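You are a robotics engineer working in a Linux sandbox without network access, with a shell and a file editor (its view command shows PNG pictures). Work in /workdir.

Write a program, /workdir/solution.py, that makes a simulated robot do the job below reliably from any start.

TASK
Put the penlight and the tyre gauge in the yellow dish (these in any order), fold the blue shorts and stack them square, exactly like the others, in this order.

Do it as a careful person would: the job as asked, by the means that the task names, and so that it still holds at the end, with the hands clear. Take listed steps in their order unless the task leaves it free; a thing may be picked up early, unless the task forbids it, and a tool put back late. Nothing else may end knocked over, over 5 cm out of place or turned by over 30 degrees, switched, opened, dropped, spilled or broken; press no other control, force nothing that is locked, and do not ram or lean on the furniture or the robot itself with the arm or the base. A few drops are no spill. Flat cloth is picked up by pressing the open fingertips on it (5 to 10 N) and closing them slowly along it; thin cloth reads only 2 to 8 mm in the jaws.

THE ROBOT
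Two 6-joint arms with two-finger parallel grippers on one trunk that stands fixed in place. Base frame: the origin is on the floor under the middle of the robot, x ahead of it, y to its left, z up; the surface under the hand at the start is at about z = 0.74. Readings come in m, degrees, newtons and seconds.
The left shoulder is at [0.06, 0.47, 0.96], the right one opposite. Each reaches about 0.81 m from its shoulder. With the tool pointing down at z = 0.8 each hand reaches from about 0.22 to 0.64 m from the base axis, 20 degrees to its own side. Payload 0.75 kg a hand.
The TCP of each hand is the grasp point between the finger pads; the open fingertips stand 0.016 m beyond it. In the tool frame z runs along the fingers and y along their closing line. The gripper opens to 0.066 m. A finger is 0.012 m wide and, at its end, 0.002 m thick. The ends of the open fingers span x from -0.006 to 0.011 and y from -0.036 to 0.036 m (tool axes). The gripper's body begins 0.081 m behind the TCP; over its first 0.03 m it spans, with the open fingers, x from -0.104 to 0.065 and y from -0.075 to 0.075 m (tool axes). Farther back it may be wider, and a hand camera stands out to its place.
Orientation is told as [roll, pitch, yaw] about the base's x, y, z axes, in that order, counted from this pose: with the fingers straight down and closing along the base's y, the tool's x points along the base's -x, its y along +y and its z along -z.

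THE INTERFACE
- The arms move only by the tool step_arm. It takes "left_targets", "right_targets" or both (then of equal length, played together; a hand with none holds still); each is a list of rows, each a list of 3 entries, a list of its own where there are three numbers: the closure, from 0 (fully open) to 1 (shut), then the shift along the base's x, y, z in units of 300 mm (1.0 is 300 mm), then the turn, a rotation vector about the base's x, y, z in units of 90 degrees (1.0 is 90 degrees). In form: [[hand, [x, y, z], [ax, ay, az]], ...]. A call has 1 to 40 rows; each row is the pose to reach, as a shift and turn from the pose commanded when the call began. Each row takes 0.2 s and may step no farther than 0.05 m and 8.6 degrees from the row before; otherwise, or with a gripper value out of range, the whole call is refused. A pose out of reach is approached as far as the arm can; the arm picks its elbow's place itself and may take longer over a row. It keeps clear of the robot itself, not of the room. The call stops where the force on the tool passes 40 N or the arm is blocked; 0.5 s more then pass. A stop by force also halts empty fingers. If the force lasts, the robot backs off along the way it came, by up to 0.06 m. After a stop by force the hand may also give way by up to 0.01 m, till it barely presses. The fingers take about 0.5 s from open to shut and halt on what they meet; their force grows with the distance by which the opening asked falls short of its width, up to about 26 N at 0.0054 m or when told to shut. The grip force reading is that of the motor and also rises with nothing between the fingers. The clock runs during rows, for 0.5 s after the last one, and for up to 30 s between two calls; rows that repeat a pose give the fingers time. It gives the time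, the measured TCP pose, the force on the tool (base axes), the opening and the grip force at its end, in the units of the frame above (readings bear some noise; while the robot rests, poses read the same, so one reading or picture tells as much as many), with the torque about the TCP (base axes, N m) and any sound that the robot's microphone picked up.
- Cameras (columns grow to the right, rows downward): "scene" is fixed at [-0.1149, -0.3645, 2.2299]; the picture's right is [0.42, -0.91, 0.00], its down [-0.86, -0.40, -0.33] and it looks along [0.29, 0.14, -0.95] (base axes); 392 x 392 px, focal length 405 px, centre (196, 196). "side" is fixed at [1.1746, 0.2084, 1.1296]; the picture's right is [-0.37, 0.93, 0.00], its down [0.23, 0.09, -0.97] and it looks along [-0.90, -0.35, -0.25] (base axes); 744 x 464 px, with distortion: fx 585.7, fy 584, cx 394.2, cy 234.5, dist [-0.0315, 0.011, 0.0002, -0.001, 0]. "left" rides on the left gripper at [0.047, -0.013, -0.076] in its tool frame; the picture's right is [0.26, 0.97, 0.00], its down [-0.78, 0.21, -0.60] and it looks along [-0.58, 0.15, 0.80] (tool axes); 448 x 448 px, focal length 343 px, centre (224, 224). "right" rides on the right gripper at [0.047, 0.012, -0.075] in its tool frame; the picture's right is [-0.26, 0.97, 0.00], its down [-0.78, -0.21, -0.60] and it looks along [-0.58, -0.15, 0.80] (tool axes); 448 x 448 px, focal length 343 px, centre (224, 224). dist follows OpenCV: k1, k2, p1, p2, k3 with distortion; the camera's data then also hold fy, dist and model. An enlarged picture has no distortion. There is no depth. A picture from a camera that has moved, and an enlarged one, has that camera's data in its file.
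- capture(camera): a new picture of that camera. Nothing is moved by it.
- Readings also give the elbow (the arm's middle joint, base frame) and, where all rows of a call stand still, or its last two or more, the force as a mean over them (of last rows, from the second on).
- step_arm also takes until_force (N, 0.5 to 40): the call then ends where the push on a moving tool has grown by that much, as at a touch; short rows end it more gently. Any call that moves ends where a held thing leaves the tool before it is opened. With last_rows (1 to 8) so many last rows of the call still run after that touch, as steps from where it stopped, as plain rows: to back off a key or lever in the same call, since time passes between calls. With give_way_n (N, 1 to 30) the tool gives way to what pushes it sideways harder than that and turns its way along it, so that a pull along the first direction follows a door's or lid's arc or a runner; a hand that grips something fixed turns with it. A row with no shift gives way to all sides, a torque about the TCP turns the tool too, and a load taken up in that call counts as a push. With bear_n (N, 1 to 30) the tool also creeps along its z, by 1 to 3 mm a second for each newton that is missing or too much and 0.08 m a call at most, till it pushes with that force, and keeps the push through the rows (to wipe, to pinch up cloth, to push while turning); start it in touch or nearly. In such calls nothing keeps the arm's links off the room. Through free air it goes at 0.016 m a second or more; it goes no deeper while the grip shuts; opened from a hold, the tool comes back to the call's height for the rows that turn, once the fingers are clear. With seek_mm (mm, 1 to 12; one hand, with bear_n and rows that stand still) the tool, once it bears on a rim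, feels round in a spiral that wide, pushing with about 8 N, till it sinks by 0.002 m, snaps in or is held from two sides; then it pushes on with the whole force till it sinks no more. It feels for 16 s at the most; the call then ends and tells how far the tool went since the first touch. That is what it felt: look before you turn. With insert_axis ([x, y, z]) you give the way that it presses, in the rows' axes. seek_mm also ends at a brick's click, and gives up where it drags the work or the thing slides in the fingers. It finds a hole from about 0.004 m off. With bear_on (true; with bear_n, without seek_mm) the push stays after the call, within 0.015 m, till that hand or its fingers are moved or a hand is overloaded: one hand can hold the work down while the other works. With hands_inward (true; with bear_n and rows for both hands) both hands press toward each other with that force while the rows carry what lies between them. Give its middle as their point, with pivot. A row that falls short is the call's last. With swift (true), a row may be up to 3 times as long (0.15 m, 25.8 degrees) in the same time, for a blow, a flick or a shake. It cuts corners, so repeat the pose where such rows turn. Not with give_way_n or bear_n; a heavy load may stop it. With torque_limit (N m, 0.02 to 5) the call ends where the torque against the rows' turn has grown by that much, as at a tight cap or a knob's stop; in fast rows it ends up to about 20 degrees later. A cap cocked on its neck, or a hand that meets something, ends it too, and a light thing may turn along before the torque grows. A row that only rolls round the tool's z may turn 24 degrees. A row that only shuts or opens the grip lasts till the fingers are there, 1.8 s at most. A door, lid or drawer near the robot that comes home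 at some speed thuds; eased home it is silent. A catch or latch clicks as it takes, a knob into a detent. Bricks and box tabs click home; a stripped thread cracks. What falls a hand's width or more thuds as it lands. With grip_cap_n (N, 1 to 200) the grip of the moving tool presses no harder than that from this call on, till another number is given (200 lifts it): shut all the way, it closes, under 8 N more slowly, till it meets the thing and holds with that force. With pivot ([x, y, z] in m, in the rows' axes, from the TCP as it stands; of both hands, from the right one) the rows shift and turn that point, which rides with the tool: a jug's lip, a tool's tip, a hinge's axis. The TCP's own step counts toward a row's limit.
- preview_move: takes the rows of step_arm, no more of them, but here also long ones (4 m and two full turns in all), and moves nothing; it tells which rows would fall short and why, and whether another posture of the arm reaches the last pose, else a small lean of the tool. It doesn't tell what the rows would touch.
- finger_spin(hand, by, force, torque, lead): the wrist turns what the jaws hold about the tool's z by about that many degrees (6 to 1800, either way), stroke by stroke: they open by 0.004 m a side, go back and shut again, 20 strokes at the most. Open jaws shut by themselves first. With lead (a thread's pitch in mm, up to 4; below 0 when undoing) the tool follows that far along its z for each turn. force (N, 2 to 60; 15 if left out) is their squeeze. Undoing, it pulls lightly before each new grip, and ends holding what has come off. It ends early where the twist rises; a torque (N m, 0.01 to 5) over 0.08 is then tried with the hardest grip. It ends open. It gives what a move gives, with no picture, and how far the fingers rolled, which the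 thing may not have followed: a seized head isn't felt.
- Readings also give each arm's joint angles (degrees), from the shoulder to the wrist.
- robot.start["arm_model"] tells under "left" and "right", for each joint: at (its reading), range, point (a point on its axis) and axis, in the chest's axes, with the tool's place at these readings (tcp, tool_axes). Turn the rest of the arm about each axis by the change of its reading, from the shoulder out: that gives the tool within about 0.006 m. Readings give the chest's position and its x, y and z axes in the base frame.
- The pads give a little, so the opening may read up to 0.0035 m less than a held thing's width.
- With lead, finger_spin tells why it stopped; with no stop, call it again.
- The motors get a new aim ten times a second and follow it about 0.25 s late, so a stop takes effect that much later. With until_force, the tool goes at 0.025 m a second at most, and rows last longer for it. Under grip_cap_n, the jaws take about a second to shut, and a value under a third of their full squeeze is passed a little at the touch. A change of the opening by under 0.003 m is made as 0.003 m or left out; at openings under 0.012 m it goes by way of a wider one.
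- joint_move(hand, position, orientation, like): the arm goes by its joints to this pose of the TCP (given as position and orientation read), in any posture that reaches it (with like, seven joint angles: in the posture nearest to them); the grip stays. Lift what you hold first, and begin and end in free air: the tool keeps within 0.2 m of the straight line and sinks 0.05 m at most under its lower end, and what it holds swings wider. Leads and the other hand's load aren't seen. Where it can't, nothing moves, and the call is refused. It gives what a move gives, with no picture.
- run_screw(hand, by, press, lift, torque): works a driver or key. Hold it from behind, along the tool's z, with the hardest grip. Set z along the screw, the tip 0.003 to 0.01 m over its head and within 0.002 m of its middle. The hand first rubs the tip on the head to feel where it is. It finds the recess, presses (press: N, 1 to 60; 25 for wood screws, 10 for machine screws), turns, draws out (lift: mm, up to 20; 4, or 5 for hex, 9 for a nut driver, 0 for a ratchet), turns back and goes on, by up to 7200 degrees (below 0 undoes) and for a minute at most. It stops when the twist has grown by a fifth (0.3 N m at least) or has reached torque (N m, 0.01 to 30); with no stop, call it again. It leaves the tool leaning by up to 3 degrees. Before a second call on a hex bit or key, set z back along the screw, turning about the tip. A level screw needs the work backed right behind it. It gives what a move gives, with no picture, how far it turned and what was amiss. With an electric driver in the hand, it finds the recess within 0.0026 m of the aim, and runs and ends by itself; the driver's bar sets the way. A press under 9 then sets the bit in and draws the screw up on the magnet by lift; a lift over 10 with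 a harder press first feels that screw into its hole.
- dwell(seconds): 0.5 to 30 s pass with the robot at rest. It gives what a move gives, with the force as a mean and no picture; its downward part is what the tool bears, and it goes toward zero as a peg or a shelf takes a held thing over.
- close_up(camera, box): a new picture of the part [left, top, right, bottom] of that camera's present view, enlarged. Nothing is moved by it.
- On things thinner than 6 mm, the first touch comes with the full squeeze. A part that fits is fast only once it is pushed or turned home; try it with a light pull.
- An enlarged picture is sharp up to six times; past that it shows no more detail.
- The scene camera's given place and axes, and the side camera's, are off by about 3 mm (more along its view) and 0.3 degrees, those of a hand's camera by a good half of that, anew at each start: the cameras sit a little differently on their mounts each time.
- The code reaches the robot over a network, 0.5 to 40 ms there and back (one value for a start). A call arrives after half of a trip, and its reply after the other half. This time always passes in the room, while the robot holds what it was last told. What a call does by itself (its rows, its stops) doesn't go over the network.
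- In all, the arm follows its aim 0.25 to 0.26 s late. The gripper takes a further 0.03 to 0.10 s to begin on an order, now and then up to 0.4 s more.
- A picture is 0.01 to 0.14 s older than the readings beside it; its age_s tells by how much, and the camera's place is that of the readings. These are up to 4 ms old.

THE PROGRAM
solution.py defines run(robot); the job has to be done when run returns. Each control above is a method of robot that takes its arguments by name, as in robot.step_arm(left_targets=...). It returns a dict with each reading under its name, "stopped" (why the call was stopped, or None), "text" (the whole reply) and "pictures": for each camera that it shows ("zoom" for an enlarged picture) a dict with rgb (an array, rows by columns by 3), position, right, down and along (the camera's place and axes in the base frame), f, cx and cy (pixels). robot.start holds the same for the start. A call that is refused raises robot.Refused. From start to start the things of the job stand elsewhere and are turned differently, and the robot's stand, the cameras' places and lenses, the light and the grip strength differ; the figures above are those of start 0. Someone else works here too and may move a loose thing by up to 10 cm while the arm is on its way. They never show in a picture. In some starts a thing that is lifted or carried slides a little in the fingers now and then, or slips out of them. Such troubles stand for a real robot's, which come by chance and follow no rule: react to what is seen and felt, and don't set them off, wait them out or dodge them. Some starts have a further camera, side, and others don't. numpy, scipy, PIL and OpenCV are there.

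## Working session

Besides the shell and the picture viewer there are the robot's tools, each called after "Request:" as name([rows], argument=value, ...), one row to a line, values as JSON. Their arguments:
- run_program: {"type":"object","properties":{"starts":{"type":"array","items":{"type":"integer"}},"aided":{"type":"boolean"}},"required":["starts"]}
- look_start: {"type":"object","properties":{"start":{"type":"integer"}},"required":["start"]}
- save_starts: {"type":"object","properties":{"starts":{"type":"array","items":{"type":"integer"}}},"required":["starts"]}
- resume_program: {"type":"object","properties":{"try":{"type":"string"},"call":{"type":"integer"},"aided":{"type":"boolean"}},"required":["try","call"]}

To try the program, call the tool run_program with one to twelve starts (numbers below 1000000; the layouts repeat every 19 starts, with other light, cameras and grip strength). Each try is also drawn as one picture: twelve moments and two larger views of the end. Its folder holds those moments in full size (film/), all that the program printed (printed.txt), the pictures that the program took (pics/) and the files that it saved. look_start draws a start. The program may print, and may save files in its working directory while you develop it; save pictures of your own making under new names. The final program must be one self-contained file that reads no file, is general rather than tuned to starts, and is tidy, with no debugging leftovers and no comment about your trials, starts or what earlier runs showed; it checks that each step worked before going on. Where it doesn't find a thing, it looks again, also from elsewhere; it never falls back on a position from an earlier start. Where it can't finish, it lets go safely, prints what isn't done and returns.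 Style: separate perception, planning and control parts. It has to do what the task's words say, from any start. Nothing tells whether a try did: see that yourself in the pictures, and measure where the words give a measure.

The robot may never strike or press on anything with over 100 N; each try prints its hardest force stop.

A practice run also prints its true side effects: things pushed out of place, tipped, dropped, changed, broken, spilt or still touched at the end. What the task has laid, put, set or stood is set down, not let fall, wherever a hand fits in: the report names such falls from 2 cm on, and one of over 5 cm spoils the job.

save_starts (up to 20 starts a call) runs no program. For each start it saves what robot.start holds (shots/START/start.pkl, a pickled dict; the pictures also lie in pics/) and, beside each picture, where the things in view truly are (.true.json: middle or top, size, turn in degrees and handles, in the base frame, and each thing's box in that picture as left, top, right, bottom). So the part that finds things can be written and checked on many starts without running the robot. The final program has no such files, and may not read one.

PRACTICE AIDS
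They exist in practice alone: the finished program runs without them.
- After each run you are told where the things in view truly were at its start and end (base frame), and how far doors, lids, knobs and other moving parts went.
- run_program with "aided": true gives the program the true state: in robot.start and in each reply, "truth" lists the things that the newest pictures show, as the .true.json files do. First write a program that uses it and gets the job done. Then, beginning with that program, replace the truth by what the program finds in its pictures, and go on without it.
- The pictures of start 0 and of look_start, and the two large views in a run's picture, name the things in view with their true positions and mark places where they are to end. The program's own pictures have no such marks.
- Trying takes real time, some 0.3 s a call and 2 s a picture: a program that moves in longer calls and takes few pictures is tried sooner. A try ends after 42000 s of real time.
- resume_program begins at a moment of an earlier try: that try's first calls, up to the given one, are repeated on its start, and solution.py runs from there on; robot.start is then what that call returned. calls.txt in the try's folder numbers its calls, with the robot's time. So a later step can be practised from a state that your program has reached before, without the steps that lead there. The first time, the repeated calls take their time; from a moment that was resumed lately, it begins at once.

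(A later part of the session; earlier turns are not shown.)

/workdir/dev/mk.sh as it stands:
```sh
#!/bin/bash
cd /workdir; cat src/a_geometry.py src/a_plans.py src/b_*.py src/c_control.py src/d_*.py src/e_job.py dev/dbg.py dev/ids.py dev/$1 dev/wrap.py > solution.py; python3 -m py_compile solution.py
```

```bash
cd /workdir; cat src/a_geometry.py
```

```text
"""Puts the penlight and the tyre gauge in the dish, then folds the shorts onto their pile."""
import itertools
import re
import time
from collections import namedtuple

import cv2
import numpy as np
from scipy import ndimage, optimize
from scipy.spatial.transform import Rotation

# ----------------------------------------------------------------------------
# Geometry
# ----------------------------------------------------------------------------

TABLE = 0.74
HANDS = ("left", "right")
SIDE = {"left": 1.0, "right": -1.0}
OTHER = {"left": "right", "right": "left"}
SHOULDER = {"left": np.array([0.06, 0.47, 0.96]), "right": np.array([0.06, -0.47, 0.96])}
UPPER_ARM, FOREARM, WRIST = 0.306, 0.300, 0.200
FINGERTIP = 0.016
FULL_OPENING = 0.066
DOWN = np.diag([-1.0, 1.0, -1.0])
UP = np.array([0.0, 0.0, 1.0])

# Folded shorts, from the corner where both folds meet; the waistband lies ahead and the legs' ends to the right.
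FOLDED = np.array([(0, 0), (0.272, 0), (0.272, -0.19), (0.198, -0.21), (0.198, -0.30), (0.04, -0.285), (0, -0.267)])
PILE_MIDDLE = np.array([0.14, -0.142])
PILE_TOP = TABLE + 0.032
LENGTH = 0.455
# Shorts halved lengthwise, from the waist end of the fold.
HALVED = np.array([(0, 0), (0.465, 0), (0.47, 0.275), (0.36, 0.28), (0.16, 0.245), (0.05, 0.19), (0, 0.185)])


class Setback(Exception):
    """A step could not be done as planned."""


def unit(vector):
    vector = np.asarray(vector, float)
    return vector / max(np.linalg.norm(vector), 1e-9)


def heading(vector):
    return float(np.degrees(np.arctan2(vector[1], vector[0])))


def direction(angle):
    return np.array([np.cos(np.radians(angle)), np.sin(np.radians(angle))])


def left_of(vector):
    return np.array([-vector[1], vector[0]])


def wrapped(angle, period=360.0):
    return (angle + period / 2) % period - period / 2


def distance(a, b):
    return float(np.linalg.norm(np.asarray(a)[:2] - np.asarray(b)[:2]))


def at(point, z):
    return np.array([point[0], point[1], z], float)


def bearing(hand, point):
    """Direction in which the arm points when it reaches for this point."""
    return heading(np.asarray(point)[:2] - SHOULDER[hand][:2])


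class Frame(namedtuple("Frame", "origin angle")):
    """A place and heading on the table; local points are (ahead, to the left)."""

    def world(self, points):
        ahead = direction(self.angle)
        return np.asarray(self.origin) + np.asarray(points, float) @ np.array([ahead, left_of(ahead)])

    def local(self, points):
        ahead = direction(self.angle)
        return (np.asarray(points, float)[..., :2] - self.origin) @ np.array([ahead, left_of(ahead)]).T


Box = namedtuple("Box", "frame length width")


def frame_between(points):
    """The frame midway between a left and a right point, headed across the line that joins them."""
    left, right = (points[hand][:2] for hand in HANDS)
    return Frame((left + right) / 2, heading(left - right) - 90)


def along_outline(corners, spacing=0.006):
    """Points at even spacing round a polygon."""
    return np.vstack([np.linspace(a, b, max(int(distance(a, b) / spacing), 1), endpoint=False)
                      for a, b in zip(corners, np.roll(corners, -1, axis=0))])


def rectangle(length, width):
    return np.array([(-1, -1), (1, -1), (1, 1), (-1, 1)]) * (length / 2, width / 2)


def tool_axes(yaw, tilt=0.0, towards=0.0):
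    """Tool turned by yaw, whose fingers then lean by tilt towards a heading. Takes arrays."""
    yaw, tilt, towards = np.radians(np.broadcast_arrays(yaw, tilt, towards))
    zero = np.zeros_like(yaw, float)
    lean = Rotation.from_rotvec(np.stack([tilt * np.sin(towards), -tilt * np.cos(towards), zero], -1))
    turn = Rotation.from_rotvec(np.stack([zero, zero, yaw], -1))
    return (lean * turn).as_matrix() @ DOWN


def yaw_of(axes):
    """The tool's turn about the vertical, apart from its lean."""
    _, _, z, w = Rotation.from_matrix(axes @ DOWN).as_quat()
    return wrapped(2 * np.degrees(np.arctan2(z, w)))


def tilt_of(axes):
    """How far the tool leans about its closing line."""
    return -np.degrees(np.arcsin(axes[2, 0]))


def hinge_of(axes):
    """The level direction across the closing line."""
    hinge = np.cross(axes[..., 1], UP)
    return hinge / np.linalg.norm(hinge, axis=-1, keepdims=True)


def rolled_about_tips(position, axes, angle):
    """The tool's pose after one fingertip has been raised and the other lowered."""
    rolled = Rotation.from_rotvec(np.radians(angle) * hinge_of(axes)).as_matrix() @ axes
    return position + FINGERTIP * (axes - rolled)[..., 2], rolled


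def angle_between(axes, other):
    trace = np.sum(axes * other, axis=(-1, -2))
    return np.degrees(np.arccos(np.clip((trace - 1) / 2, -1, 1)))


# ----------------------------------------------------------------------------
# Planning: poses that the arms can take
# ----------------------------------------------------------------------------

Goal = namedtuple("Goal", "position axes closure", defaults=(None, None, None))
Posture = namedtuple("Posture", "slack roll elbow wrist")

# Balls (x, y, z, radius in the tool frame) that enclose a gripper.
GRIPPER_BALLS = np.array([
    [0, 0, -0.01, 0.030], [0, 0, -0.05, 0.040], [0, 0.05, -0.095, 0.035], [0, -0.05, -0.095, 0.035],
    [0.04, 0, -0.095, 0.030], [-0.08, 0, -0.11, 0.040], [0, 0, -0.14, 0.050], [0, 0, -0.20, 0.050]])
BODY_CORNERS = np.array([(x, y, -0.081) for x, y in ((-0.104, 0.03), (-0.104, -0.03), (0.065, 0), (0, 0.075), (0, -0.075))])
PLATFORM_EDGE = 0.185


def posture(hand, position, axes):
    """The arm's elbow and wrist at a tool pose, and how many degrees are left to its nearest limit."""
    wrist = np.asarray(position) - WRIST * axes[..., 2]
    offset = wrist - SHOULDER[hand]
    out, up = np.hypot(offset[..., 0], offset[..., 1]), offset[..., 2]
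    stretch = np.hypot(out, up)
    cosine = (UPPER_ARM ** 2 + stretch ** 2 - FOREARM ** 2) / (2 * UPPER_ARM * stretch)
    upper = np.arctan2(out, up) - np.arccos(np.clip(cosine, -1, 1))
    fore = np.arctan2(out - UPPER_ARM * np.sin(upper), up - UPPER_ARM * np.cos(upper))
    radial = offset * [1, 1, 0] / out[..., None]
    across = np.cross(UP, radial)
    along = radial * np.sin(fore)[..., None] + UP * np.cos(fore)[..., None]
    local = np.stack([np.cross(across, along), across, along], -2) @ axes
    bend = np.degrees(np.arccos(np.clip(local[..., 2, 2], -1, 1)))
    twist = np.degrees(np.arctan2(local[..., 1, 2], local[..., 0, 2]))
    roll = np.degrees(np.arctan2(local[..., 2, 1], -local[..., 2, 0]))
    shoulder = np.degrees(upper) - 11.3
    slack = np.min([(0.603 - stretch) / 0.002, 70 - shoulder, 175 - np.degrees(fore) + shoulder,
                    126 - bend, bend - 12, 110 - np.abs(twist), 168 - np.abs(roll)], axis=0)
    elbow = SHOULDER[hand] + UPPER_ARM * (radial * np.sin(upper)[..., None] + UP * np.cos(upper)[..., None])
    return Posture(slack, roll, elbow, wrist)


def arm_balls(hand, position, axes):
    _, _, elbow, wrist = posture(hand, position, axes)
    centres = [position + axes @ ball[:3] for ball in GRIPPER_BALLS]
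    centres += [wrist + share * (elbow - wrist) for share in (0.2, 0.4, 0.6, 0.8)]
    return np.stack(centres, -2), np.append(GRIPPER_BALLS[:, 3], [0.045] * 4)


def clearance(left_position, left_axes, right_position, right_axes):
    """Free space between the arms, for each left orientation (rows) and each right one (columns)."""
    left, radii = arm_balls("left", left_position, left_axes)
    right, _ = arm_balls("right", right_position, right_axes)
    gaps = np.linalg.norm(left[:, None, :, None] - right[None, :, None, :], axis=-1)
    return (gaps - radii[:, None] - radii).min(axis=(2, 3))


SHARES = (0.2, 0.4, 0.6, 0.8)
LEANS = np.array([(0, 0)] + [(tilt, towards) for tilt in range(5, 120, 5) for towards in range(0, 360, 15)], float)


def blend(start, end, share):
    """The pose a share of the way between two others."""
    turn = Rotation.from_matrix(end.axes @ start.axes.T).as_rotvec()
    return Goal(start.position + share * (end.position - start.position),
                Rotation.from_rotvec(share * turn).as_matrix() @ start.axes)


def carry_options(hand, position, yaw, lean=(0.0, 0.0), before=None):
    """Orientations that reach a position in free air, with their costs."""
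    turns = np.repeat([0.0, -15, 15, -35, 35], len(LEANS))
    leans = np.tile(LEANS, (5, 1))
    axes = tool_axes(yaw + turns, leans[:, 0], leans[:, 1])
    wanted = tool_axes(yaw, *lean)
    cost = angle_between(axes, wanted) + 0.5 * np.abs(turns)
    slack = posture(hand, position, axes).slack
    cost += 2.0 * np.clip(7 - slack, 0, None)
    if before is not None:
        cost += 0.25 * angle_between(axes, before.axes)
        on_the_way = [posture(hand, *blend(before, Goal(position, axes), share)[:2]).slack for share in SHARES]
        cost += 1.5 * np.clip(4 - np.min(on_the_way, axis=0), 0, 20)
    usable = (slack > 1) & (lowest_body_height(position, axes) > TABLE + 0.012)
    return axes[usable], cost[usable]


def body_corners(position, axes):
    """Corners of the gripper's body where it begins, behind the fingers."""
    return np.asarray(position)[..., None, :] + BODY_CORNERS @ np.swapaxes(axes, -1, -2)


def lowest_body_height(position, axes):
    return body_corners(position, axes)[..., 2].min(axis=-1)


def pinch_options(hand, point, line, freedom, later_turn=0.0, tilt=0.0, flips=(0.0, 180.0)):
    """Orientations with level fingertips on a point, closing within freedom of a line if they can, with their costs."""
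    turns, flips, tilts = (grid.ravel() for grid in np.meshgrid(
        np.arange(-freedom - 20, freedom + 21, 5.0), flips, np.arange(-48, 49, 4.0)))
    yaws = line - 90 + turns + flips
    axes = tool_axes(yaws, tilts, yaws)
    tcp = np.asarray(point) - FINGERTIP * axes[..., 2]
    slack = np.min([posture(hand, tcp + rise * UP, axes).slack for rise in (-0.035, 0.07)], axis=0)
    cost = np.abs(turns) + 0.5 * np.abs(tilts - tilt) + 0.05 * np.abs(wrapped(yaws - bearing(hand, point)))
    rolled = [posture(hand, *rolled_about_tips(tcp - 0.02 * UP, axes, angle)).slack for angle in (-6, 6)]
    cost += 1.5 * np.clip(8 - slack, 0, None) + np.clip(2 - np.min(rolled, axis=0), 0, None)
    room = body_corners(tcp, axes)[..., 0].min(axis=-1) - PLATFORM_EDGE
    cost += 600 * np.clip(0.008 - room, 0, None) + 100 * (room < 0) + 80 * (np.abs(turns) > freedom)
    usable = (slack > 1) & (lowest_body_height(tcp, axes) > point[2] + 0.012)
    usable &= np.abs(posture(hand, tcp, axes).roll - later_turn) < 165
    return axes[usable], cost[usable]


def path_options(hand, points, way=None):
    """Orientations in which the fingertips can follow a path, with their costs; to push, they point the way."""
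    leans = LEANS[LEANS[:, 0] <= 55]
    axes = tool_axes(np.mean([bearing(hand, point) for point in points]), leans[:, 0], leans[:, 1])
    tools = [point - FINGERTIP * axes[..., 2] for point in points]
    slack = np.min([posture(hand, tool + rise * UP, axes).slack for tool in tools for rise in (-0.02, 0.06)], axis=0)
    room = np.min([body_corners(tool, axes)[..., 0].min(axis=-1) for tool in tools], axis=0) - PLATFORM_EDGE
    body = body_corners(tools[0], axes) - points[0]
    usable = (slack > 1) & (room > 0) & (body[..., 2].min(axis=-1) > 0.012)
    cost = leans[:, 0]
    if way is not None:
        lead = np.degrees(np.arctan2(axes[:, :2, 2] @ way, -axes[:, 2, 2]))
        usable &= (lead > 12) & (body[..., 2].min(axis=-1) > 0.03) & ((body[..., :2] @ way < 0) | (body[..., 2] > 0.075)).all(axis=-1)
        cost = 0.2 * cost + np.clip(30 - lead, 0, None)
    return axes[usable], (cost + 3 * np.clip(8 - slack, 0, None))[usable]


def choose_orientations(positions, options, gap=0.02):
    """The cheapest orientation for each hand, such that the arms keep apart."""
    for hand, (axes, _) in options.items():
        if not len(axes):
            raise Setback(f"the {hand} hand does not reach {np.round(positions[hand], 2)}")
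    for stride in (1, 4, 16):
        best = {hand: np.argsort(cost)[:60 * stride:stride] for hand, (_, cost) in options.items()}
        left, right = (options[hand][0][best[hand]] for hand in HANDS)
        free = clearance(positions["left"], left, positions["right"], right)
        cost = options["left"][1][best["left"]][:, None] + options["right"][1][best["right"]]
        cost = cost + 400 * np.clip(2 * gap - free, 0, None) + np.where(free > gap, 0, np.inf)
        if np.isfinite(cost.min()):
            row, column = np.unravel_index(np.argmin(cost), cost.shape)
            return {"left": left[row], "right": right[column]}
    raise Setback("the hands would meet")


def arc(hand, start, end, bulge=0.0):
    """Points on the way between two others, round the shoulder."""
    radii, bearings = ([measure(point) for point in (start, end)] for measure in (
        lambda point: distance(point, SHOULDER[hand]), lambda point: bearing(hand, point)))
    return [SHOULDER[hand][:2] + (np.interp(share, (0, 1), radii) + bulge * np.sin(np.pi * share))
            * direction(np.interp(share, (0, 1), bearings)) for share in SHARES]


def poses_along(hand, start, goal, points, height):
    """Poses that lead from one pose to another by way of points, at a height at least."""
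    ends = (start, goal)
    bearings = [bearing(hand, pose.position) for pose in ends]
    rolls = [posture(hand, pose.position, pose.axes).roll for pose in ends]
    turn = wrapped(yaw_of(goal.axes) - yaw_of(start.axes))
    turn += 360 * np.round((bearings[1] - bearings[0] - rolls[1] + rolls[0] - turn) / 360)
    poses = []
    for share, point in zip(SHARES, points):
        position = at(point, max(height, np.interp(share, (0, 1), [pose.position[2] for pose in ends])))
        fingers = (1 - share) * start.axes[:, 2] + share * goal.axes[:, 2]
        lean = (np.degrees(np.arctan2(np.linalg.norm(fingers[:2]), -fingers[2])), heading(fingers))
        axes, cost = carry_options(hand, position, yaw_of(start.axes) + share * turn, lean)
        if not len(axes):
            raise Setback(f"the {hand} hand finds no way to {np.round(goal.position, 2)}")
        poses.append(Goal(position, axes[np.argmin(cost)], goal.closure))
    return poses + [goal._replace(position=at(goal.position, max(goal.position[2], height - 0.05))), goal]


def free_ways(starts, goals):
    """Poses for each hand that has a goal, on a way that keeps clear of the other hand."""
    choices = []
    for height, bulge in ((0.16, 0.0), (0.17, -0.08), (0.10, 0.03), (0.08, 0.08)):
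        ways = {hand: poses_along(hand, starts[hand], goal, arc(hand, starts[hand].position, goal.position, bulge),
                                  TABLE + height) for hand, goal in goals.items()}
        waypoints = [dict(zip(ways, poses)) for poses in zip(*ways.values())]
        pairs = [[{**starts, **waypoint}[hand] for hand in HANDS] for waypoint in waypoints]
        choices.append((min(clearance(left.position, left.axes[None], right.position, right.axes[None]).item()
                            for left, right in pairs), waypoints))
        if choices[-1][0] > 0.02:
            break
    return max(choices, key=lambda choice: choice[0])[1]
```

```bash
cd /workdir; grep -n "0.005\|opening" dev/fake.py
```

```text
19:                s.r[h+'_opening']=max(0.005,0.066*(1-g)); s.r[h+'_grip_force']=25.; s.r[h+'_position']=p; s.r[h+'_orientation']=Rotation.from_matrix(R@DOWN).as_euler('xyz',degrees=True); s.r[h+'_contact_force']=[0,-10*SIDE[h],12]
```

View /workdir/view/a.png

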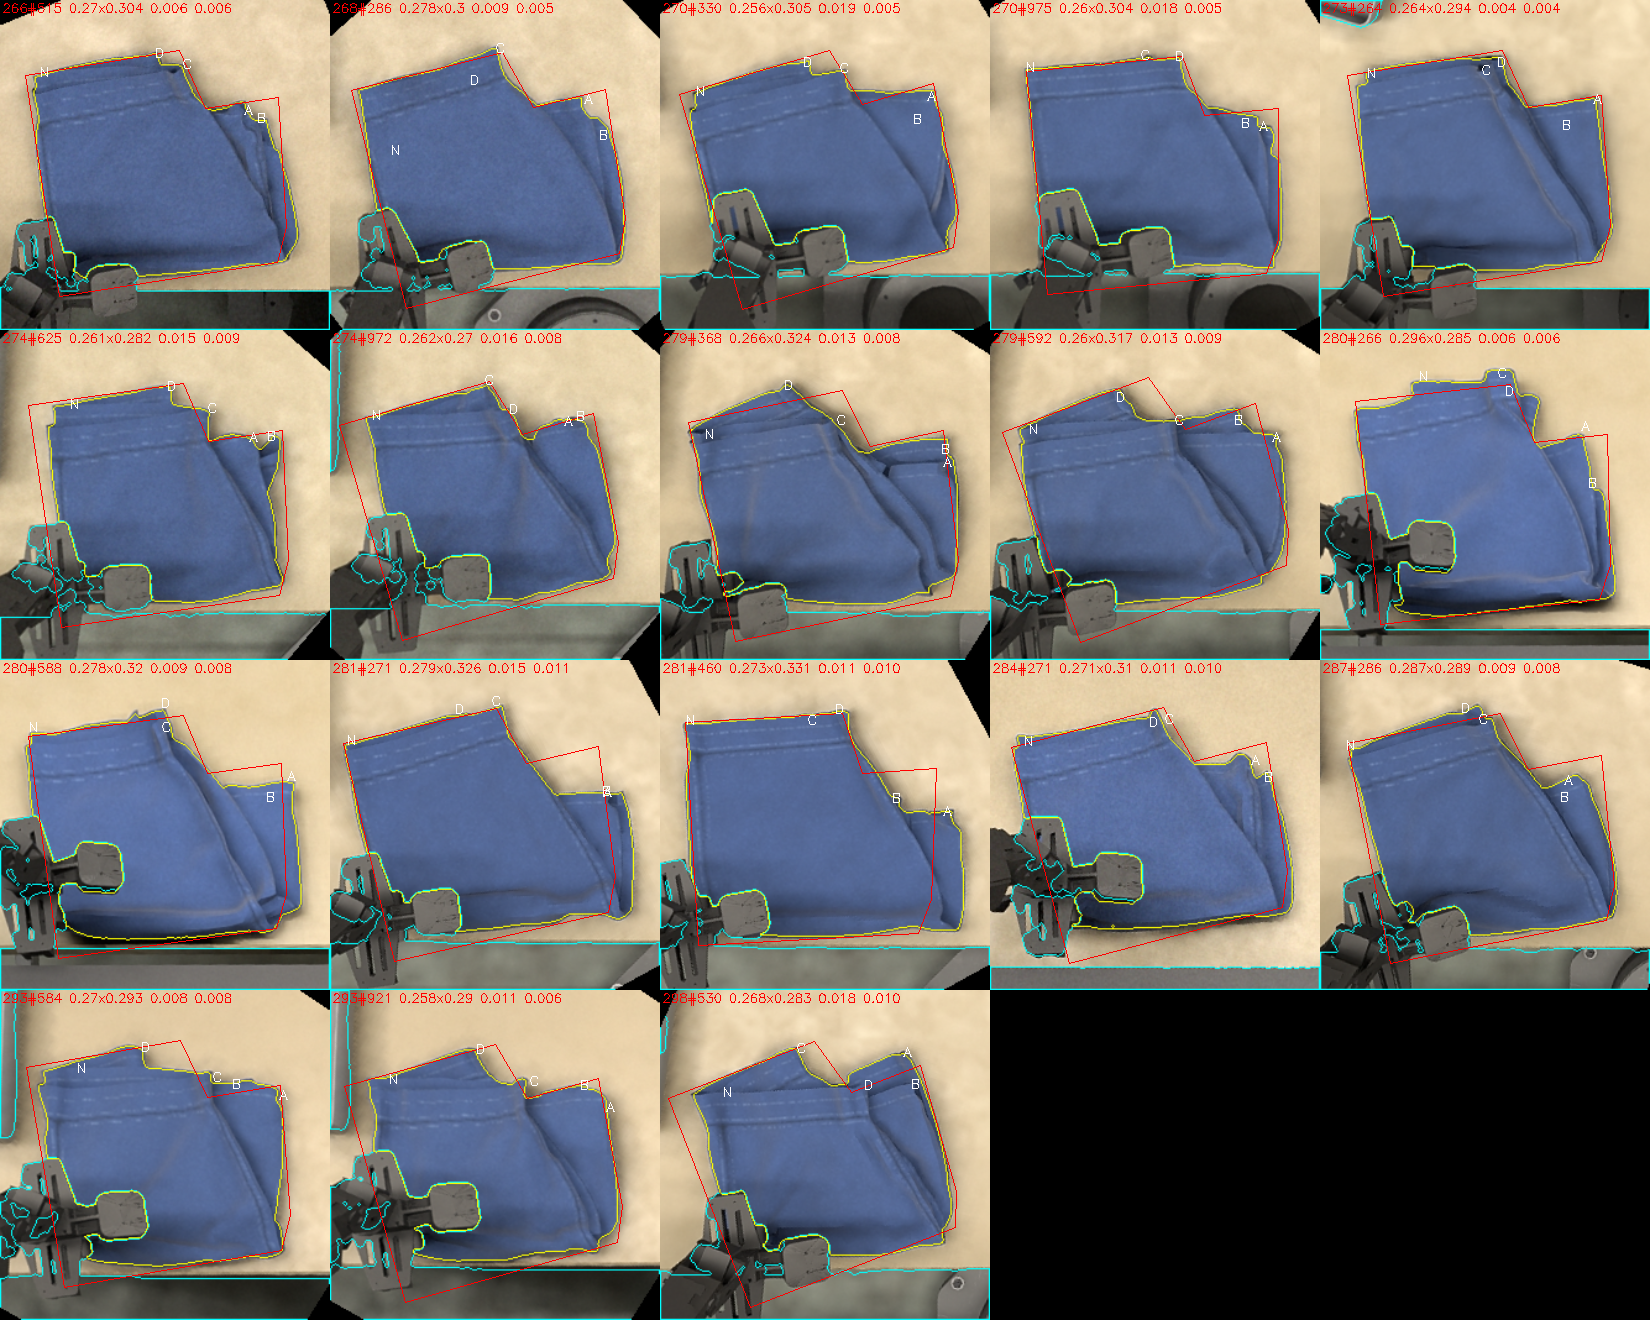

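```bash
cd /workdir; sed -i 's/max(0.005,0.066\*(1-g))/max(0.006,0.066*(1-g))/' dev/fake.py; dev/mk.sh base.py && time (FK=/tmp/fk python3 dev/ft26.py 0 1 2 3 4 5 & FK=/tmp/fk2 python3 dev/ft26.py 6 7 8 12 13 16; wait); grep -h -B2 -A1 BAD /tmp/fk/log.txt /tmp/fk2/log.txt | cut -c1-220 | head -30; grep -A22 "STAGE flat" /tmp/fk/log.txt | sed -n 25,60p | cut -c1-230
```

```text
6 804 [ 0.18  0.6  -0.82  0.26] [] {'relay': array([ 0.32, -0.02]), 'flatyaw': 134, 'stripyaw': 0, 'packyaw': 0}
0 787 [ 0.24  0.47 -0.93  0.26] [] {'relay': array([ 0.33, -0.02]), 'flatyaw': 134, 'stripyaw': 0, 'packyaw': 0}
7 829 [ 0.28  0.62 -0.82  0.31] [] {'relay': array([ 0.37, -0.02]), 'flatyaw': 10, 'stripyaw': 0, 'packyaw': 0}
1 840 [ 0.19  0.82 -0.6   0.26] [] {'relay': array([ 0.32, -0.02]), 'flatyaw': 10, 'stripyaw': 0, 'packyaw': 0}
8 834 [ 0.33  0.76 -0.66  0.36] [] {'relay': array([ 0.42, -0.02]), 'flatyaw': 10, 'stripyaw': 0, 'packyaw': 0}
2 833 [ 0.33  0.77 -0.56  0.36] [] {'relay': array([ 0.42, -0.02]), 'flatyaw': 10, 'stripyaw': 0, 'packyaw': 0}
12 836 [ 0.23  0.66 -0.77  0.26] [] {'relay': array([ 0.32, -0.02]), 'flatyaw': 10, 'stripyaw': 0, 'packyaw': 0}
3 832 [ 0.18  0.6  -0.82  0.26] [] {'relay': array([ 0.32, -0.02]), 'flatyaw': 10, 'stripyaw': 0, 'packyaw': 0}
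13 837 [ 0.33  0.76 -0.66  0.35] [] {'relay': array([ 0.42, -0.02]), 'flatyaw': 10, 'stripyaw': 0, 'packyaw': 0}
4 830 [ 0.28  0.71 -0.72  0.31] [] {'relay': array([ 0.37, -0.02]), 'flatyaw': 10, 'stripyaw': 0, 'packyaw': 0}
16 830 [ 0.25  0.66 -0.77  0.27] [] {'relay': array([ 0.34, -0.02]), 'flatyaw': 10, 'stripyaw': 0, 'packyaw': 0}
5 841 [ 0.18  0.72 -0.68  0.26] [] {'relay': array([ 0.32, -0.02]), 'flatyaw': 10, 'stripyaw': 0, 'packyaw': 0}
#137 [299.8 rt7] press<drag | l [0.295 0.14  0.756] e[0 0 0] F[  0 -10  12] o0.006599999999999999 g25 y-55 t0
#138 [300.7 rt7] drag<join_legs | l [0.312 0.098 0.756] e[0 0 0] F[  0 -10  12] o0.006599999999999999 g25 y-55 t0
#139 [301.4 rt7] drag<join_legs | l [0.312 0.098 0.756] e[0 0 0] F[  0 -10  12] o0.006599999999999999 g25 y-55 t0
#140 [302.5 rt7] withdraw<drag | l [0.312 0.098 0.866] e[0 0 0] F[  0 -10  12] o0.006599999999999999 g25 y-55 t0
#141 [307.2 rt7] park<las | l [0.11 0.73 1.  ] e[0 0 0] F[  0 -10  12] o0.006599999999999999 g25 y45 t0
#142 [312.7 rt7] hover<take_waist_middle | l [0.61  0.087 0.816] e[0 0 0] F[  0 -10  12] o0.045 g25 y-4 t40
#143 [314.2 rt7] press<pinch | l [0.61  0.087 0.744] e[0 0 0] F[  0 -10  12] o0.045 g25 y-4 t40
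#144 [315.9 rt7] _roll_level<press | l [0.61  0.086 0.744] e[0 0 0] F[  0 -10  12] o0.045 g25 y-6 t40
#145 [317.6 rt7] _roll_level<press | l [0.61  0.086 0.744] e[0 0 0] F[  0 -10  12] o0.045 g25 y-6 t40
#146 [319.3 rt7] _roll_level<press | l [0.61  0.086 0.744] e[0 0 0] F[  0 -10  12] o0.045 g25 y-6 t40
#147 [320.0 rt7] shut<pinch | l [0.61  0.086 0.744] e[0 0 0] F[  0 -10  12] o0.006 g25 y-6 t40
#148 [320.9 rt7] pinch<take_waist_middle | l [0.61  0.086 0.769] e[0 0 0] F[  0 -10  12] o0.006 g25 y-6 t40
#149 [322.0 rt7] take_waist_middle<take_centre_line | l [0.62  0.086 0.838] e[0 0 0] F[  0 -10  12] o0.006 g25 y-6 t30
#150 [328.1 rt7] hover<hover_at_hems | r [0.299 0.084 0.819] e[0 0 0] F[ 0 10 12] o0.066 g25 y15 t20
--
STAGE flat
STAGE lay
#129 [263.4 rt19] lay<lay_flat | l [0.245 0.265 1.265] e[0 0 0] F[  0 -10  12] o0.006 g25 y-20 t15 | r [ 0.245 -0.095  1.265] e[0 0 0] F[ 0 10 12] o0.006 g25 y20 t25
#130 [269.5 rt19] lay<lay_flat | l [0.645 0.265 0.775] e[0 0 0] F[  0 -10  12] o0.006 g25 y-20 t10 | r [ 0.645 -0.095  0.775] e[0 0 0] F[ 0 10 12] o0.006 g25 y20 t35
#131 [272.4 rt19] lay_flat<go | l [0.55  0.265 1.295] e[0 0 0] F[  0 -10  12] o0.006 g25 y-20 t55 | r [ 0.55  -0.095  1.295] e[0 0 0] F[ 0 10 12] o0.006 g25 y20 t70
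#132 [275.1 rt19] lay<lay_flat | l [0.245 0.265 1.265] e[0 0 0] F[  0 -10  12] o0.006 g25 y-20 t15 | r [ 0.245 -0.095  1.265] e[0 0 0] F[ 0 10 12] o0.006 g25 y20 t25
#133 [281.2 rt20] lay<lay_flat | l [0.645 0.265 0.775] e[0 0 0] F[  0 -10  12] o0.006 g25 y-20 t10 | r [ 0.645 -0.095  0.775] e[0 0 0] F[ 0 10 12] o0.006 g25 y20 t35
#134 [281.9 rt20] release<lay_flat | l [0.645 0.265 0.775] e[0 0 0] F[  0 -10  12] o0.045 g25 y-20 t10 | r [ 0.645 -0.095  0.775] e[0 0 0] F[ 0 10 12] o0.045 g25 y20 t35
#135 [282.8 rt20] withdraw<release | l [0.635 0.268 0.854] e[0 0 0] F[  0 -10  12] o0.045 g25 y-20 t10 | r [ 0.615 -0.112  0.844] e[0 0 0] F[ 0 10 12] o0.045 g25 y20 t35
STAGE retake flat
STAGE retake
#136 [288.3 rt20] park<leave_lying | l [0.11 0.73 1.  ] e[0 0 0] F[  0 -10  12] o0.045 g25 y45 t0 | r [ 0.11 -0.73  1.  ] e[0 0 0] F[ 0 10 12] o0.045 g25 y-45 t0
   = outermost_tip ([0.633, 0.267], [-0.697, -0.718], 0.700)
#137 [293.2 rt20] hover<take_corner_from_table | l [0.62  0.261 0.809] e[0 0 0] F[  0 -10  12] o0.037000000000000005 g25 y-84 t24
#138 [294.7 rt20] press<pinch | l [0.62  0.261 0.75 ] e[0 0 0] F[  0 -10  12] o0.037000000000000005 g25 y-84 t24
#139 [295.4 rt20] shut<pinch | l [0.62  0.261 0.75 ] e[0 0 0] F[  0 -10  12] o0.006 g25 y-84 t24
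#140 [296.3 rt20] pinch<snatch | l [0.62  0.261 0.775] e[0 0 0] F[  0 -10  12] o0.006 g25 y-84 t24
#141 [297.0 rt20] leave_lying<take_corner_from_table | l [0.62  0.261 0.775] e[0 0 0] F[  0 -10  12] o0.006 g25 y-84 t24
#142 [297.7 rt20] release<leave_lying | l [0.62  0.261 0.775] e[0 0 0] F[  0 -10  12] o0.045 g25 y-84 t24
#143 [298.6 rt20] withdraw<release | l [0.618 0.285 0.849] e[0 0 0] F[  0 -10  12] o0.045 g25 y-84 t24
#144 [303.5 rt20] park<leave_lying | l [0.11 0.73 1.  ] e[0 0 0] F[  0 -10  12] o0.045 g25 y45 t0
real	1m24.313s
user	2m29.506s
sys	0m2.315s
```

Request:
run_program(starts=[274,279,293,298,270,255,260,287,234,252,248,280], aided=true)

```text
start 274: the program ran to its end; ended at 974 s after 603 calls; force stops 2, the hardest at 44 N; side effects: work shorts pile was pushed out of place; work shorts is still touched; picture: runs/040_start274/film.png
truly, at the start (base frame, m): penlight middle [0.439, 0.425, 0.751], turned 111.0 degrees; yellow dish inside top [0.42, -0.37, 0.744], turned -90.0 degrees; tyre gauge middle [0.399, 0.305, 0.749], turned 105.0 degrees; blue shorts middle [0.621, 0.473, 0.777], its own corners (two of the hem, then the upper outer ends) [[0.609, 0.428, 0.745], [0.74, 0.432, 0.745], [0.742, 0.537, 0.75], [0.594, 0.567, 0.746]], the middle of its top edge [0.697, 0.49, 0.745], 18% lying open; yellow dish middle [0.42, -0.37, 0.752], turned -90.0 degrees; folded blue shorts middle [0.724, -0.397, 0.764], turned -104.0 degrees
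truly, at the end (base frame, m): penlight middle [0.395, -0.349, 0.755], turned 86.0 degrees; yellow dish inside top [0.417, -0.37, 0.744], turned -90.0 degrees; tyre gauge middle [0.429, -0.353, 0.753], turned 87.0 degrees; blue shorts middle [0.453, 0.28, 0.944], its own corners (two of the hem, then the upper outer ends) [[0.523, 0.235, 0.759], [0.439, 0.132, 0.743], [0.432, 0.363, 1.004], [0.445, 0.328, 1.187]], the middle of its top edge [0.436, 0.316, 1.196], 15% lying open
Folding anew: the shorts are not halved neatly.
Folding anew: the shorts are not halved neatly.
ERR KeyError('dev cap')

start 279: the program ran to its end; ended at 837 s after 520 calls; force stops 0; side effects: work shorts pile was pushed out of place; work shorts is still touched; picture: runs/040_start279/film.png
truly, at the start (base frame, m): penlight middle [0.425, 0.517, 0.751], turned -106.0 degrees; yellow dish inside top [0.42, -0.37, 0.744], turned -90.0 degrees; tyre gauge middle [0.37, 0.393, 0.749], turned 66.0 degrees; blue shorts middle [0.624, 0.47, 0.777], its own corners (two of the hem, then the upper outer ends) [[0.609, 0.426, 0.745], [0.74, 0.422, 0.745], [0.748, 0.526, 0.75], [0.603, 0.566, 0.746]], the middle of its top edge [0.701, 0.483, 0.745], 18% lying open
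truly, at the end (base frame, m): penlight middle [0.402, -0.383, 0.755], turned -89.0 degrees; yellow dish inside top [0.421, -0.37, 0.744], turned -90.0 degrees; tyre gauge middle [0.436, -0.364, 0.753], turned 89.0 degrees; blue shorts middle [0.573, -0.125, 0.991], its own corners (two of the hem, then the upper outer ends) [[0.571, -0.259, 0.891], [0.632, -0.258, 0.92], [0.575, -0.129, 0.849], [0.62, -0.167, 0.89]], the middle of its top edge [0.629, -0.017, 0.896], 9% lying open; folded blue shorts middle [0.475, -0.131, 0.764], turned -77.0 degrees; folded blue shorts middle [0.469, -0.125, 0.748], turned -79.0 degrees; yellow dish middle [0.421, -0.37, 0.752], turned -90.0 degrees
Folding anew: the shorts are not halved neatly.
ERR KeyError('dev cap')

start 293: the program ran to its end; ended at 949 s after 598 calls; force stops 0; side effects: work shorts pile was pushed out of place; picture: runs/040_start293/film.png
truly, at the start (base frame, m): penlight middle [0.438, 0.425, 0.751], turned 111.0 degrees; yellow dish inside top [0.42, -0.37, 0.744], turned -90.0 degrees; tyre gauge middle [0.399, 0.305, 0.749], turned 105.0 degrees; blue shorts middle [0.621, 0.473, 0.777], its own corners (two of the hem, then the upper outer ends) [[0.609, 0.428, 0.745], [0.739, 0.432, 0.745], [0.741, 0.537, 0.75], [0.594, 0.567, 0.746]], the middle of its top edge [0.697, 0.491, 0.745], 18% lying open; grey laundry tray middle [0.642, 0.478, 0.762], turned -2.0 degrees
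truly, at the end (base frame, m): penlight middle [0.398, -0.35, 0.755], turned 90.0 degrees; yellow dish inside top [0.419, -0.37, 0.744], turned -90.0 degrees; tyre gauge middle [0.433, -0.352, 0.753], turned 87.0 degrees; blue shorts middle [0.464, -0.031, 0.748], its own corners (two of the hem, then the upper outer ends) [[0.605, -0.254, 0.757], [0.576, -0.273, 0.77], [0.547, 0.179, 0.762], [0.498, 0.211, 0.75]], the middle of its top edge [0.395, 0.212, 0.749], 49% lying open; yellow dish middle [0.419, -0.37, 0.752], turned -90.0 degrees
Folding anew: the shorts are not folded neatly.
Folding anew: the shorts are not folded neatly.
ERR KeyError('dev cap')

start 298: the program ran to its end; ended at 648 s after 419 calls; force stops 0; side effects: none; picture: runs/040_start298/film.png
truly, at the start (base frame, m): penlight middle [0.425, 0.517, 0.751], turned -106.0 degrees; yellow dish inside top [0.42, -0.37, 0.744], turned -90.0 degrees; tyre gauge middle [0.37, 0.393, 0.749], turned 66.0 degrees; blue shorts middle [0.624, 0.47, 0.777], its own corners (two of the hem, then the upper outer ends) [[0.609, 0.426, 0.745], [0.74, 0.422, 0.745], [0.748, 0.526, 0.75], [0.603, 0.566, 0.746]], the middle of its top edge [0.701, 0.483, 0.745], 18% lying open
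truly, at the end (base frame, m): penlight middle [0.397, -0.384, 0.755], turned -86.0 degrees; yellow dish inside top [0.418, -0.374, 0.744], turned -88.0 degrees; tyre gauge middle [0.43, -0.366, 0.753], turned 92.0 degrees; blue shorts middle [0.678, -0.277, 0.782], its own corners (two of the hem, then the upper outer ends) [[0.699, -0.461, 0.785], [0.711, -0.47, 0.756], [0.752, -0.378, 0.795], [0.797, -0.318, 0.779]], the middle of its top edge [0.831, -0.209, 0.787], 30% lying open

start 270: the program ran to its end; ended at 810 s after 510 calls; force stops 0; side effects: work shorts pile was pushed out of place; work shorts is still touched; picture: runs/040_start270/film.png
truly, at the start (base frame, m): penlight middle [0.353, 0.516, 0.751], turned 118.0 degrees; yellow dish inside top [0.37, -0.42, 0.744], turned -90.0 degrees; tyre gauge middle [0.527, 0.224, 0.749], turned -26.0 degrees; blue shorts middle [0.59, 0.456, 0.777], its own corners (two of the hem, then the upper outer ends) [[0.587, 0.41, 0.745], [0.714, 0.441, 0.745], [0.694, 0.544, 0.75], [0.544, 0.543, 0.746]], the middle of its top edge [0.661, 0.489, 0.745], 18% lying open; grey laundry tray middle [0.609, 0.466, 0.762], turned 10.0 degrees
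truly, at the end (base frame, m): penlight middle [0.346, -0.413, 0.755], turned 91.0 degrees; yellow dish inside top [0.369, -0.42, 0.744], turned -90.0 degrees; tyre gauge middle [0.38, -0.427, 0.753], turned -87.0 degrees; blue shorts middle [0.431, -0.146, 0.781], its own corners (two of the hem, then the upper outer ends) [[0.509, -0.295, 0.748], [0.528, -0.303, 0.767], [0.55, -0.135, 0.774], [0.572, -0.181, 0.785]], the middle of its top edge [0.545, -0.004, 0.783], 31% lying open; folded blue shorts middle [0.409, -0.151, 0.764], turned -78.0 degrees; folded blue shorts middle [0.405, -0.146, 0.748], turned -81.0 degrees; yellow dish middle [0.369, -0.42, 0.752], turned -90.0 degrees
Folding anew: the shorts are not folded neatly.
ERR KeyError('dev cap')

start 255: the program ran to its end; ended at 880 s after 529 calls; force stops 0; side effects: work shorts pile was pushed out of place; work shorts is still touched; picture: runs/040_start255/film.png
truly, at the start (base frame, m): penlight middle [0.439, 0.425, 0.751], turned 111.0 degrees; yellow dish inside top [0.42, -0.37, 0.744], turned -90.0 degrees; tyre gauge middle [0.399, 0.305, 0.749], turned 105.0 degrees; blue shorts middle [0.621, 0.473, 0.777], its own corners (two of the hem, then the upper outer ends) [[0.609, 0.428, 0.745], [0.74, 0.432, 0.745], [0.742, 0.537, 0.75], [0.594, 0.567, 0.746]], the middle of its top edge [0.697, 0.49, 0.745], 18% lying open
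truly, at the end (base frame, m): penlight middle [0.391, -0.34, 0.755], turned 87.0 degrees; yellow dish inside top [0.417, -0.371, 0.744], turned -90.0 degrees; tyre gauge middle [0.426, -0.34, 0.753], turned 85.0 degrees; blue shorts middle [0.445, 0.253, 0.751], its own corners (two of the hem, then the upper outer ends) [[0.552, 0.124, 0.757], [0.488, 0.101, 0.746], [0.603, 0.269, 0.742], [0.549, 0.17, 0.757]], the middle of its top edge [0.568, 0.347, 0.764], 28% lying open; folded blue shorts middle [0.463, -0.119, 0.748], turned -77.0 degrees; folded blue shorts middle [0.471, -0.126, 0.764], turned -75.0 degrees; grey laundry tray middle [0.644, 0.545, 0.762], turned -2.0 degrees
Folding anew: the shorts are not folded neatly.
ERR KeyError('dev cap')

start 260: the program ran to its end; ended at 923 s after 560 calls; force stops 0; side effects: work shorts pile was pushed out of place; work shorts is still touched; picture: runs/040_start260/film.png
truly, at the start (base frame, m): penlight middle [0.425, 0.517, 0.751], turned -106.0 degrees; yellow dish inside top [0.42, -0.37, 0.744], turned -90.0 degrees; tyre gauge middle [0.37, 0.393, 0.749], turned 66.0 degrees; blue shorts middle [0.624, 0.47, 0.777], its own corners (two of the hem, then the upper outer ends) [[0.609, 0.426, 0.745], [0.74, 0.422, 0.745], [0.748, 0.526, 0.75], [0.603, 0.566, 0.746]], the middle of its top edge [0.701, 0.483, 0.745], 18% lying open; grey laundry tray middle [0.645, 0.475, 0.762], turned -6.0 degrees
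truly, at the end (base frame, m): penlight middle [0.399, -0.373, 0.755], turned -88.0 degrees; yellow dish inside top [0.42, -0.37, 0.744], turned -90.0 degrees; tyre gauge middle [0.433, -0.356, 0.753], turned 90.0 degrees; blue shorts middle [0.464, 0.243, 0.752], its own corners (two of the hem, then the upper outer ends) [[0.518, 0.055, 0.742], [0.558, 0.109, 0.753], [0.604, 0.27, 0.741], [0.604, 0.196, 0.749]], the middle of its top edge [0.582, 0.373, 0.755], 31% lying open; grey laundry tray middle [0.663, 0.553, 0.762], turned -8.0 degrees
Folding anew: the shorts are not halved neatly.
Folding anew: the shorts are not folded neatly.
Folding anew: the shorts are not folded neatly.
ERR KeyError('dev cap')

start 287: the program ran to its end; ended at 901 s after 570 calls; force stops 1, the hardest at 47 N; side effects: work shorts pile was pushed out of place; work shorts is still touched; picture: runs/040_start287/film.png
truly, at the start (base frame, m): penlight middle [0.461, 0.478, 0.751], turned 80.0 degrees; yellow dish inside top [0.42, -0.37, 0.744], turned -90.0 degrees; tyre gauge middle [0.399, 0.481, 0.749], turned -108.0 degrees; blue shorts middle [0.644, 0.415, 0.777], its own corners (two of the hem, then the upper outer ends) [[0.632, 0.37, 0.745], [0.762, 0.375, 0.745], [0.764, 0.48, 0.75], [0.617, 0.51, 0.746]], the middle of its top edge [0.72, 0.434, 0.745], 18% lying open; yellow dish middle [0.42, -0.37, 0.752], turned -90.0 degrees; folded blue shorts middle [0.68, -0.392, 0.764], turned -88.0 degrees; folded blue shorts middle [0.673, -0.394, 0.748], turned -91.0 degrees; grey laundry tray middle [0.665, 0.421, 0.762], turned -2.0 degrees
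truly, at the end (base frame, m): penlight middle [0.396, -0.368, 0.755], turned 84.0 degrees; yellow dish inside top [0.418, -0.37, 0.744], turned -90.0 degrees; tyre gauge middle [0.428, -0.381, 0.753], turned -96.0 degrees; blue shorts middle [0.501, 0.064, 0.977], its own corners (two of the hem, then the upper outer ends) [[0.532, -0.179, 0.829], [0.493, -0.174, 0.867], [0.472, 0.28, 0.924], [0.506, 0.271, 0.92]], the middle of its top edge [0.503, 0.302, 1.059], 11% lying open; yellow dish middle [0.418, -0.37, 0.752], turned -90.0 degrees
Folding anew: the shorts are not folded neatly.
ERR KeyError('dev cap')

start 234: the program ran to its end; ended at 152 s after 187 calls; force stops 0; side effects: none; picture: runs/040_start234/film.png
truly, at the start (base frame, m): penlight middle [0.247, 0.429, 0.751], turned -25.0 degrees; yellow dish inside top [0.27, -0.52, 0.744], turned -90.0 degrees; tyre gauge middle [0.256, 0.14, 0.749], turned 108.0 degrees; blue shorts middle [0.465, 0.263, 0.777], its own corners (two of the hem, then the upper outer ends) [[0.455, 0.218, 0.745], [0.585, 0.229, 0.745], [0.582, 0.334, 0.75], [0.433, 0.356, 0.746]], the middle of its top edge [0.54, 0.285, 0.745], 18% lying open; grey laundry tray middle [0.486, 0.27, 0.762], turned 1.0 degrees
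truly, at the end (base frame, m): penlight middle [0.246, -0.515, 0.755], turned -100.0 degrees; yellow dish inside top [0.27, -0.52, 0.744], turned -90.0 degrees; tyre gauge middle [0.281, -0.508, 0.753], turned 89.0 degrees; blue shorts middle [0.732, 0.391, 0.777], its own corners (two of the hem, then the upper outer ends) [[0.719, 0.346, 0.745], [0.852, 0.35, 0.745], [0.854, 0.454, 0.75], [0.707, 0.486, 0.746]], the middle of its top edge [0.809, 0.408, 0.745], 18% lying open; yellow dish middle [0.27, -0.52, 0.752], turned -90.0 degrees
Folding anew: the shorts are not to be seen.
Folding anew: the shorts are not to be seen.
Folding anew: the shorts are not to be seen.
Folding anew: the shorts are not to be seen.
Folding anew: the shorts are not to be seen.
Folding anew: the shorts are not to be seen.
Folding anew: the shorts are not to be seen.
Folding anew: the shorts are not to be seen.
Folding anew: the shorts are not to be seen.
Folding anew: the shorts are not to be seen.
Folding anew: the shorts are not to be seen.
Folding anew: the shorts are not to be seen.
Folding anew: the shorts are not to be seen.
Folding anew: the shorts are not to be seen.
Folding anew: the shorts are not to be seen.
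Folding anew: the shorts are not to be seen.
Folding anew: the shorts are not to be seen.
Folding anew: the shorts are not to be seen.
Folding anew: the shorts are not to be seen.
Not done: the shorts are not folded and stacked (the shorts are not to be seen).
Not done: the tray is not back in its place (the shorts are not to be seen).

start 252: the program ran to its end; ended at 835 s after 516 calls; force stops 0; side effects: work shorts pile was pushed out of place; work shorts is still touched; picture: runs/040_start252/film.png
truly, at the start (base frame, m): penlight middle [0.288, 0.385, 0.751], turned 64.0 degrees; yellow dish inside top [0.27, -0.42, 0.744], turned -90.0 degrees; tyre gauge middle [0.374, 0.292, 0.749], turned 168.0 degrees; blue shorts middle [0.468, 0.465, 0.777], its own corners (two of the hem, then the upper outer ends) [[0.458, 0.42, 0.745], [0.588, 0.431, 0.745], [0.585, 0.535, 0.75], [0.437, 0.558, 0.746]], the middle of its top edge [0.543, 0.487, 0.745], 18% lying open; grey laundry tray middle [0.489, 0.472, 0.762], turned 1.0 degrees; folded blue shorts middle [0.504, -0.313, 0.764], turned -65.0 degrees; folded blue shorts middle [0.487, -0.301, 0.748], turned -68.0 degrees
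truly, at the end (base frame, m): penlight middle [0.251, -0.416, 0.755], turned 84.0 degrees; yellow dish inside top [0.27, -0.42, 0.744], turned -90.0 degrees; tyre gauge middle [0.284, -0.422, 0.753], turned 86.0 degrees; blue shorts middle [0.391, -0.006, 0.746], its own corners (two of the hem, then the upper outer ends) [[0.546, -0.247, 0.752], [0.512, -0.248, 0.741], [0.433, 0.212, 0.742], [0.471, 0.222, 0.755]], the middle of its top edge [0.295, 0.242, 0.762], 53% lying open; folded blue shorts middle [0.477, -0.432, 0.748], turned -93.0 degrees; folded blue shorts middle [0.485, -0.432, 0.764], turned -90.0 degrees; yellow dish middle [0.27, -0.42, 0.752], turned -90.0 degrees
Folding anew: the shorts do not lie square on the pile.
ERR KeyError('dev cap')

start 248: the program ran to its end; ended at 816 s after 523 calls; force stops 0; side effects: none; picture: runs/040_start248/film.png
truly, at the start (base frame, m): penlight middle [0.301, 0.319, 0.751], turned 115.0 degrees; yellow dish inside top [0.27, -0.32, 0.744], turned -90.0 degrees; tyre gauge middle [0.29, 0.574, 0.749], turned 156.0 degrees; blue shorts middle [0.513, 0.505, 0.777], its own corners (two of the hem, then the upper outer ends) [[0.5, 0.46, 0.745], [0.63, 0.462, 0.745], [0.635, 0.566, 0.75], [0.488, 0.6, 0.746]], the middle of its top edge [0.59, 0.521, 0.745], 18% lying open; folded blue shorts middle [0.534, -0.274, 0.764], turned -92.0 degrees; grey laundry tray middle [0.534, 0.51, 0.762], turned -3.0 degrees; folded blue shorts middle [0.525, -0.272, 0.748], turned -95.0 degrees; yellow dish middle [0.27, -0.32, 0.752], turned -90.0 degrees
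truly, at the end (base frame, m): penlight middle [0.253, -0.311, 0.755], turned 72.0 degrees; yellow dish inside top [0.27, -0.32, 0.744], turned -90.0 degrees; tyre gauge middle [0.285, -0.313, 0.753], turned 84.0 degrees; blue shorts middle [0.509, -0.26, 0.783], its own corners (two of the hem, then the upper outer ends) [[0.543, -0.452, 0.753], [0.573, -0.379, 0.788], [0.676, -0.273, 0.781], [0.659, -0.336, 0.784]], the middle of its top edge [0.666, -0.167, 0.794], 32% lying open
Folding anew: the shorts are not halved neatly.

start 280: the program ran to its end; ended at 521 s after 347 calls; force stops 0; side effects: none; picture: runs/040_start280/film.png
truly, at the start (base frame, m): penlight middle [0.311, 0.447, 0.751], turned -97.0 degrees; yellow dish inside top [0.32, -0.57, 0.744], turned -90.0 degrees; tyre gauge middle [0.282, 0.133, 0.749], turned 89.0 degrees; blue shorts middle [0.481, 0.196, 0.777], its own corners (two of the hem, then the upper outer ends) [[0.486, 0.149, 0.745], [0.606, 0.201, 0.745], [0.57, 0.299, 0.75], [0.422, 0.274, 0.746]], the middle of its top edge [0.546, 0.24, 0.745], 18% lying open; grey laundry tray middle [0.498, 0.209, 0.762], turned 19.0 degrees
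truly, at the end (base frame, m): penlight middle [0.305, -0.577, 0.755], turned -88.0 degrees; yellow dish inside top [0.323, -0.57, 0.744], turned -90.0 degrees; tyre gauge middle [0.339, -0.558, 0.753], turned 92.0 degrees; blue shorts middle [0.525, -0.482, 0.782], its own corners (two of the hem, then the upper outer ends) [[0.61, -0.641, 0.779], [0.564, -0.631, 0.785], [0.657, -0.527, 0.813], [0.68, -0.526, 0.785]], the middle of its top edge [0.668, -0.366, 0.795], 31% lying open; yellow dish middle [0.323, -0.57, 0.752], turned -90.0 degrees
```

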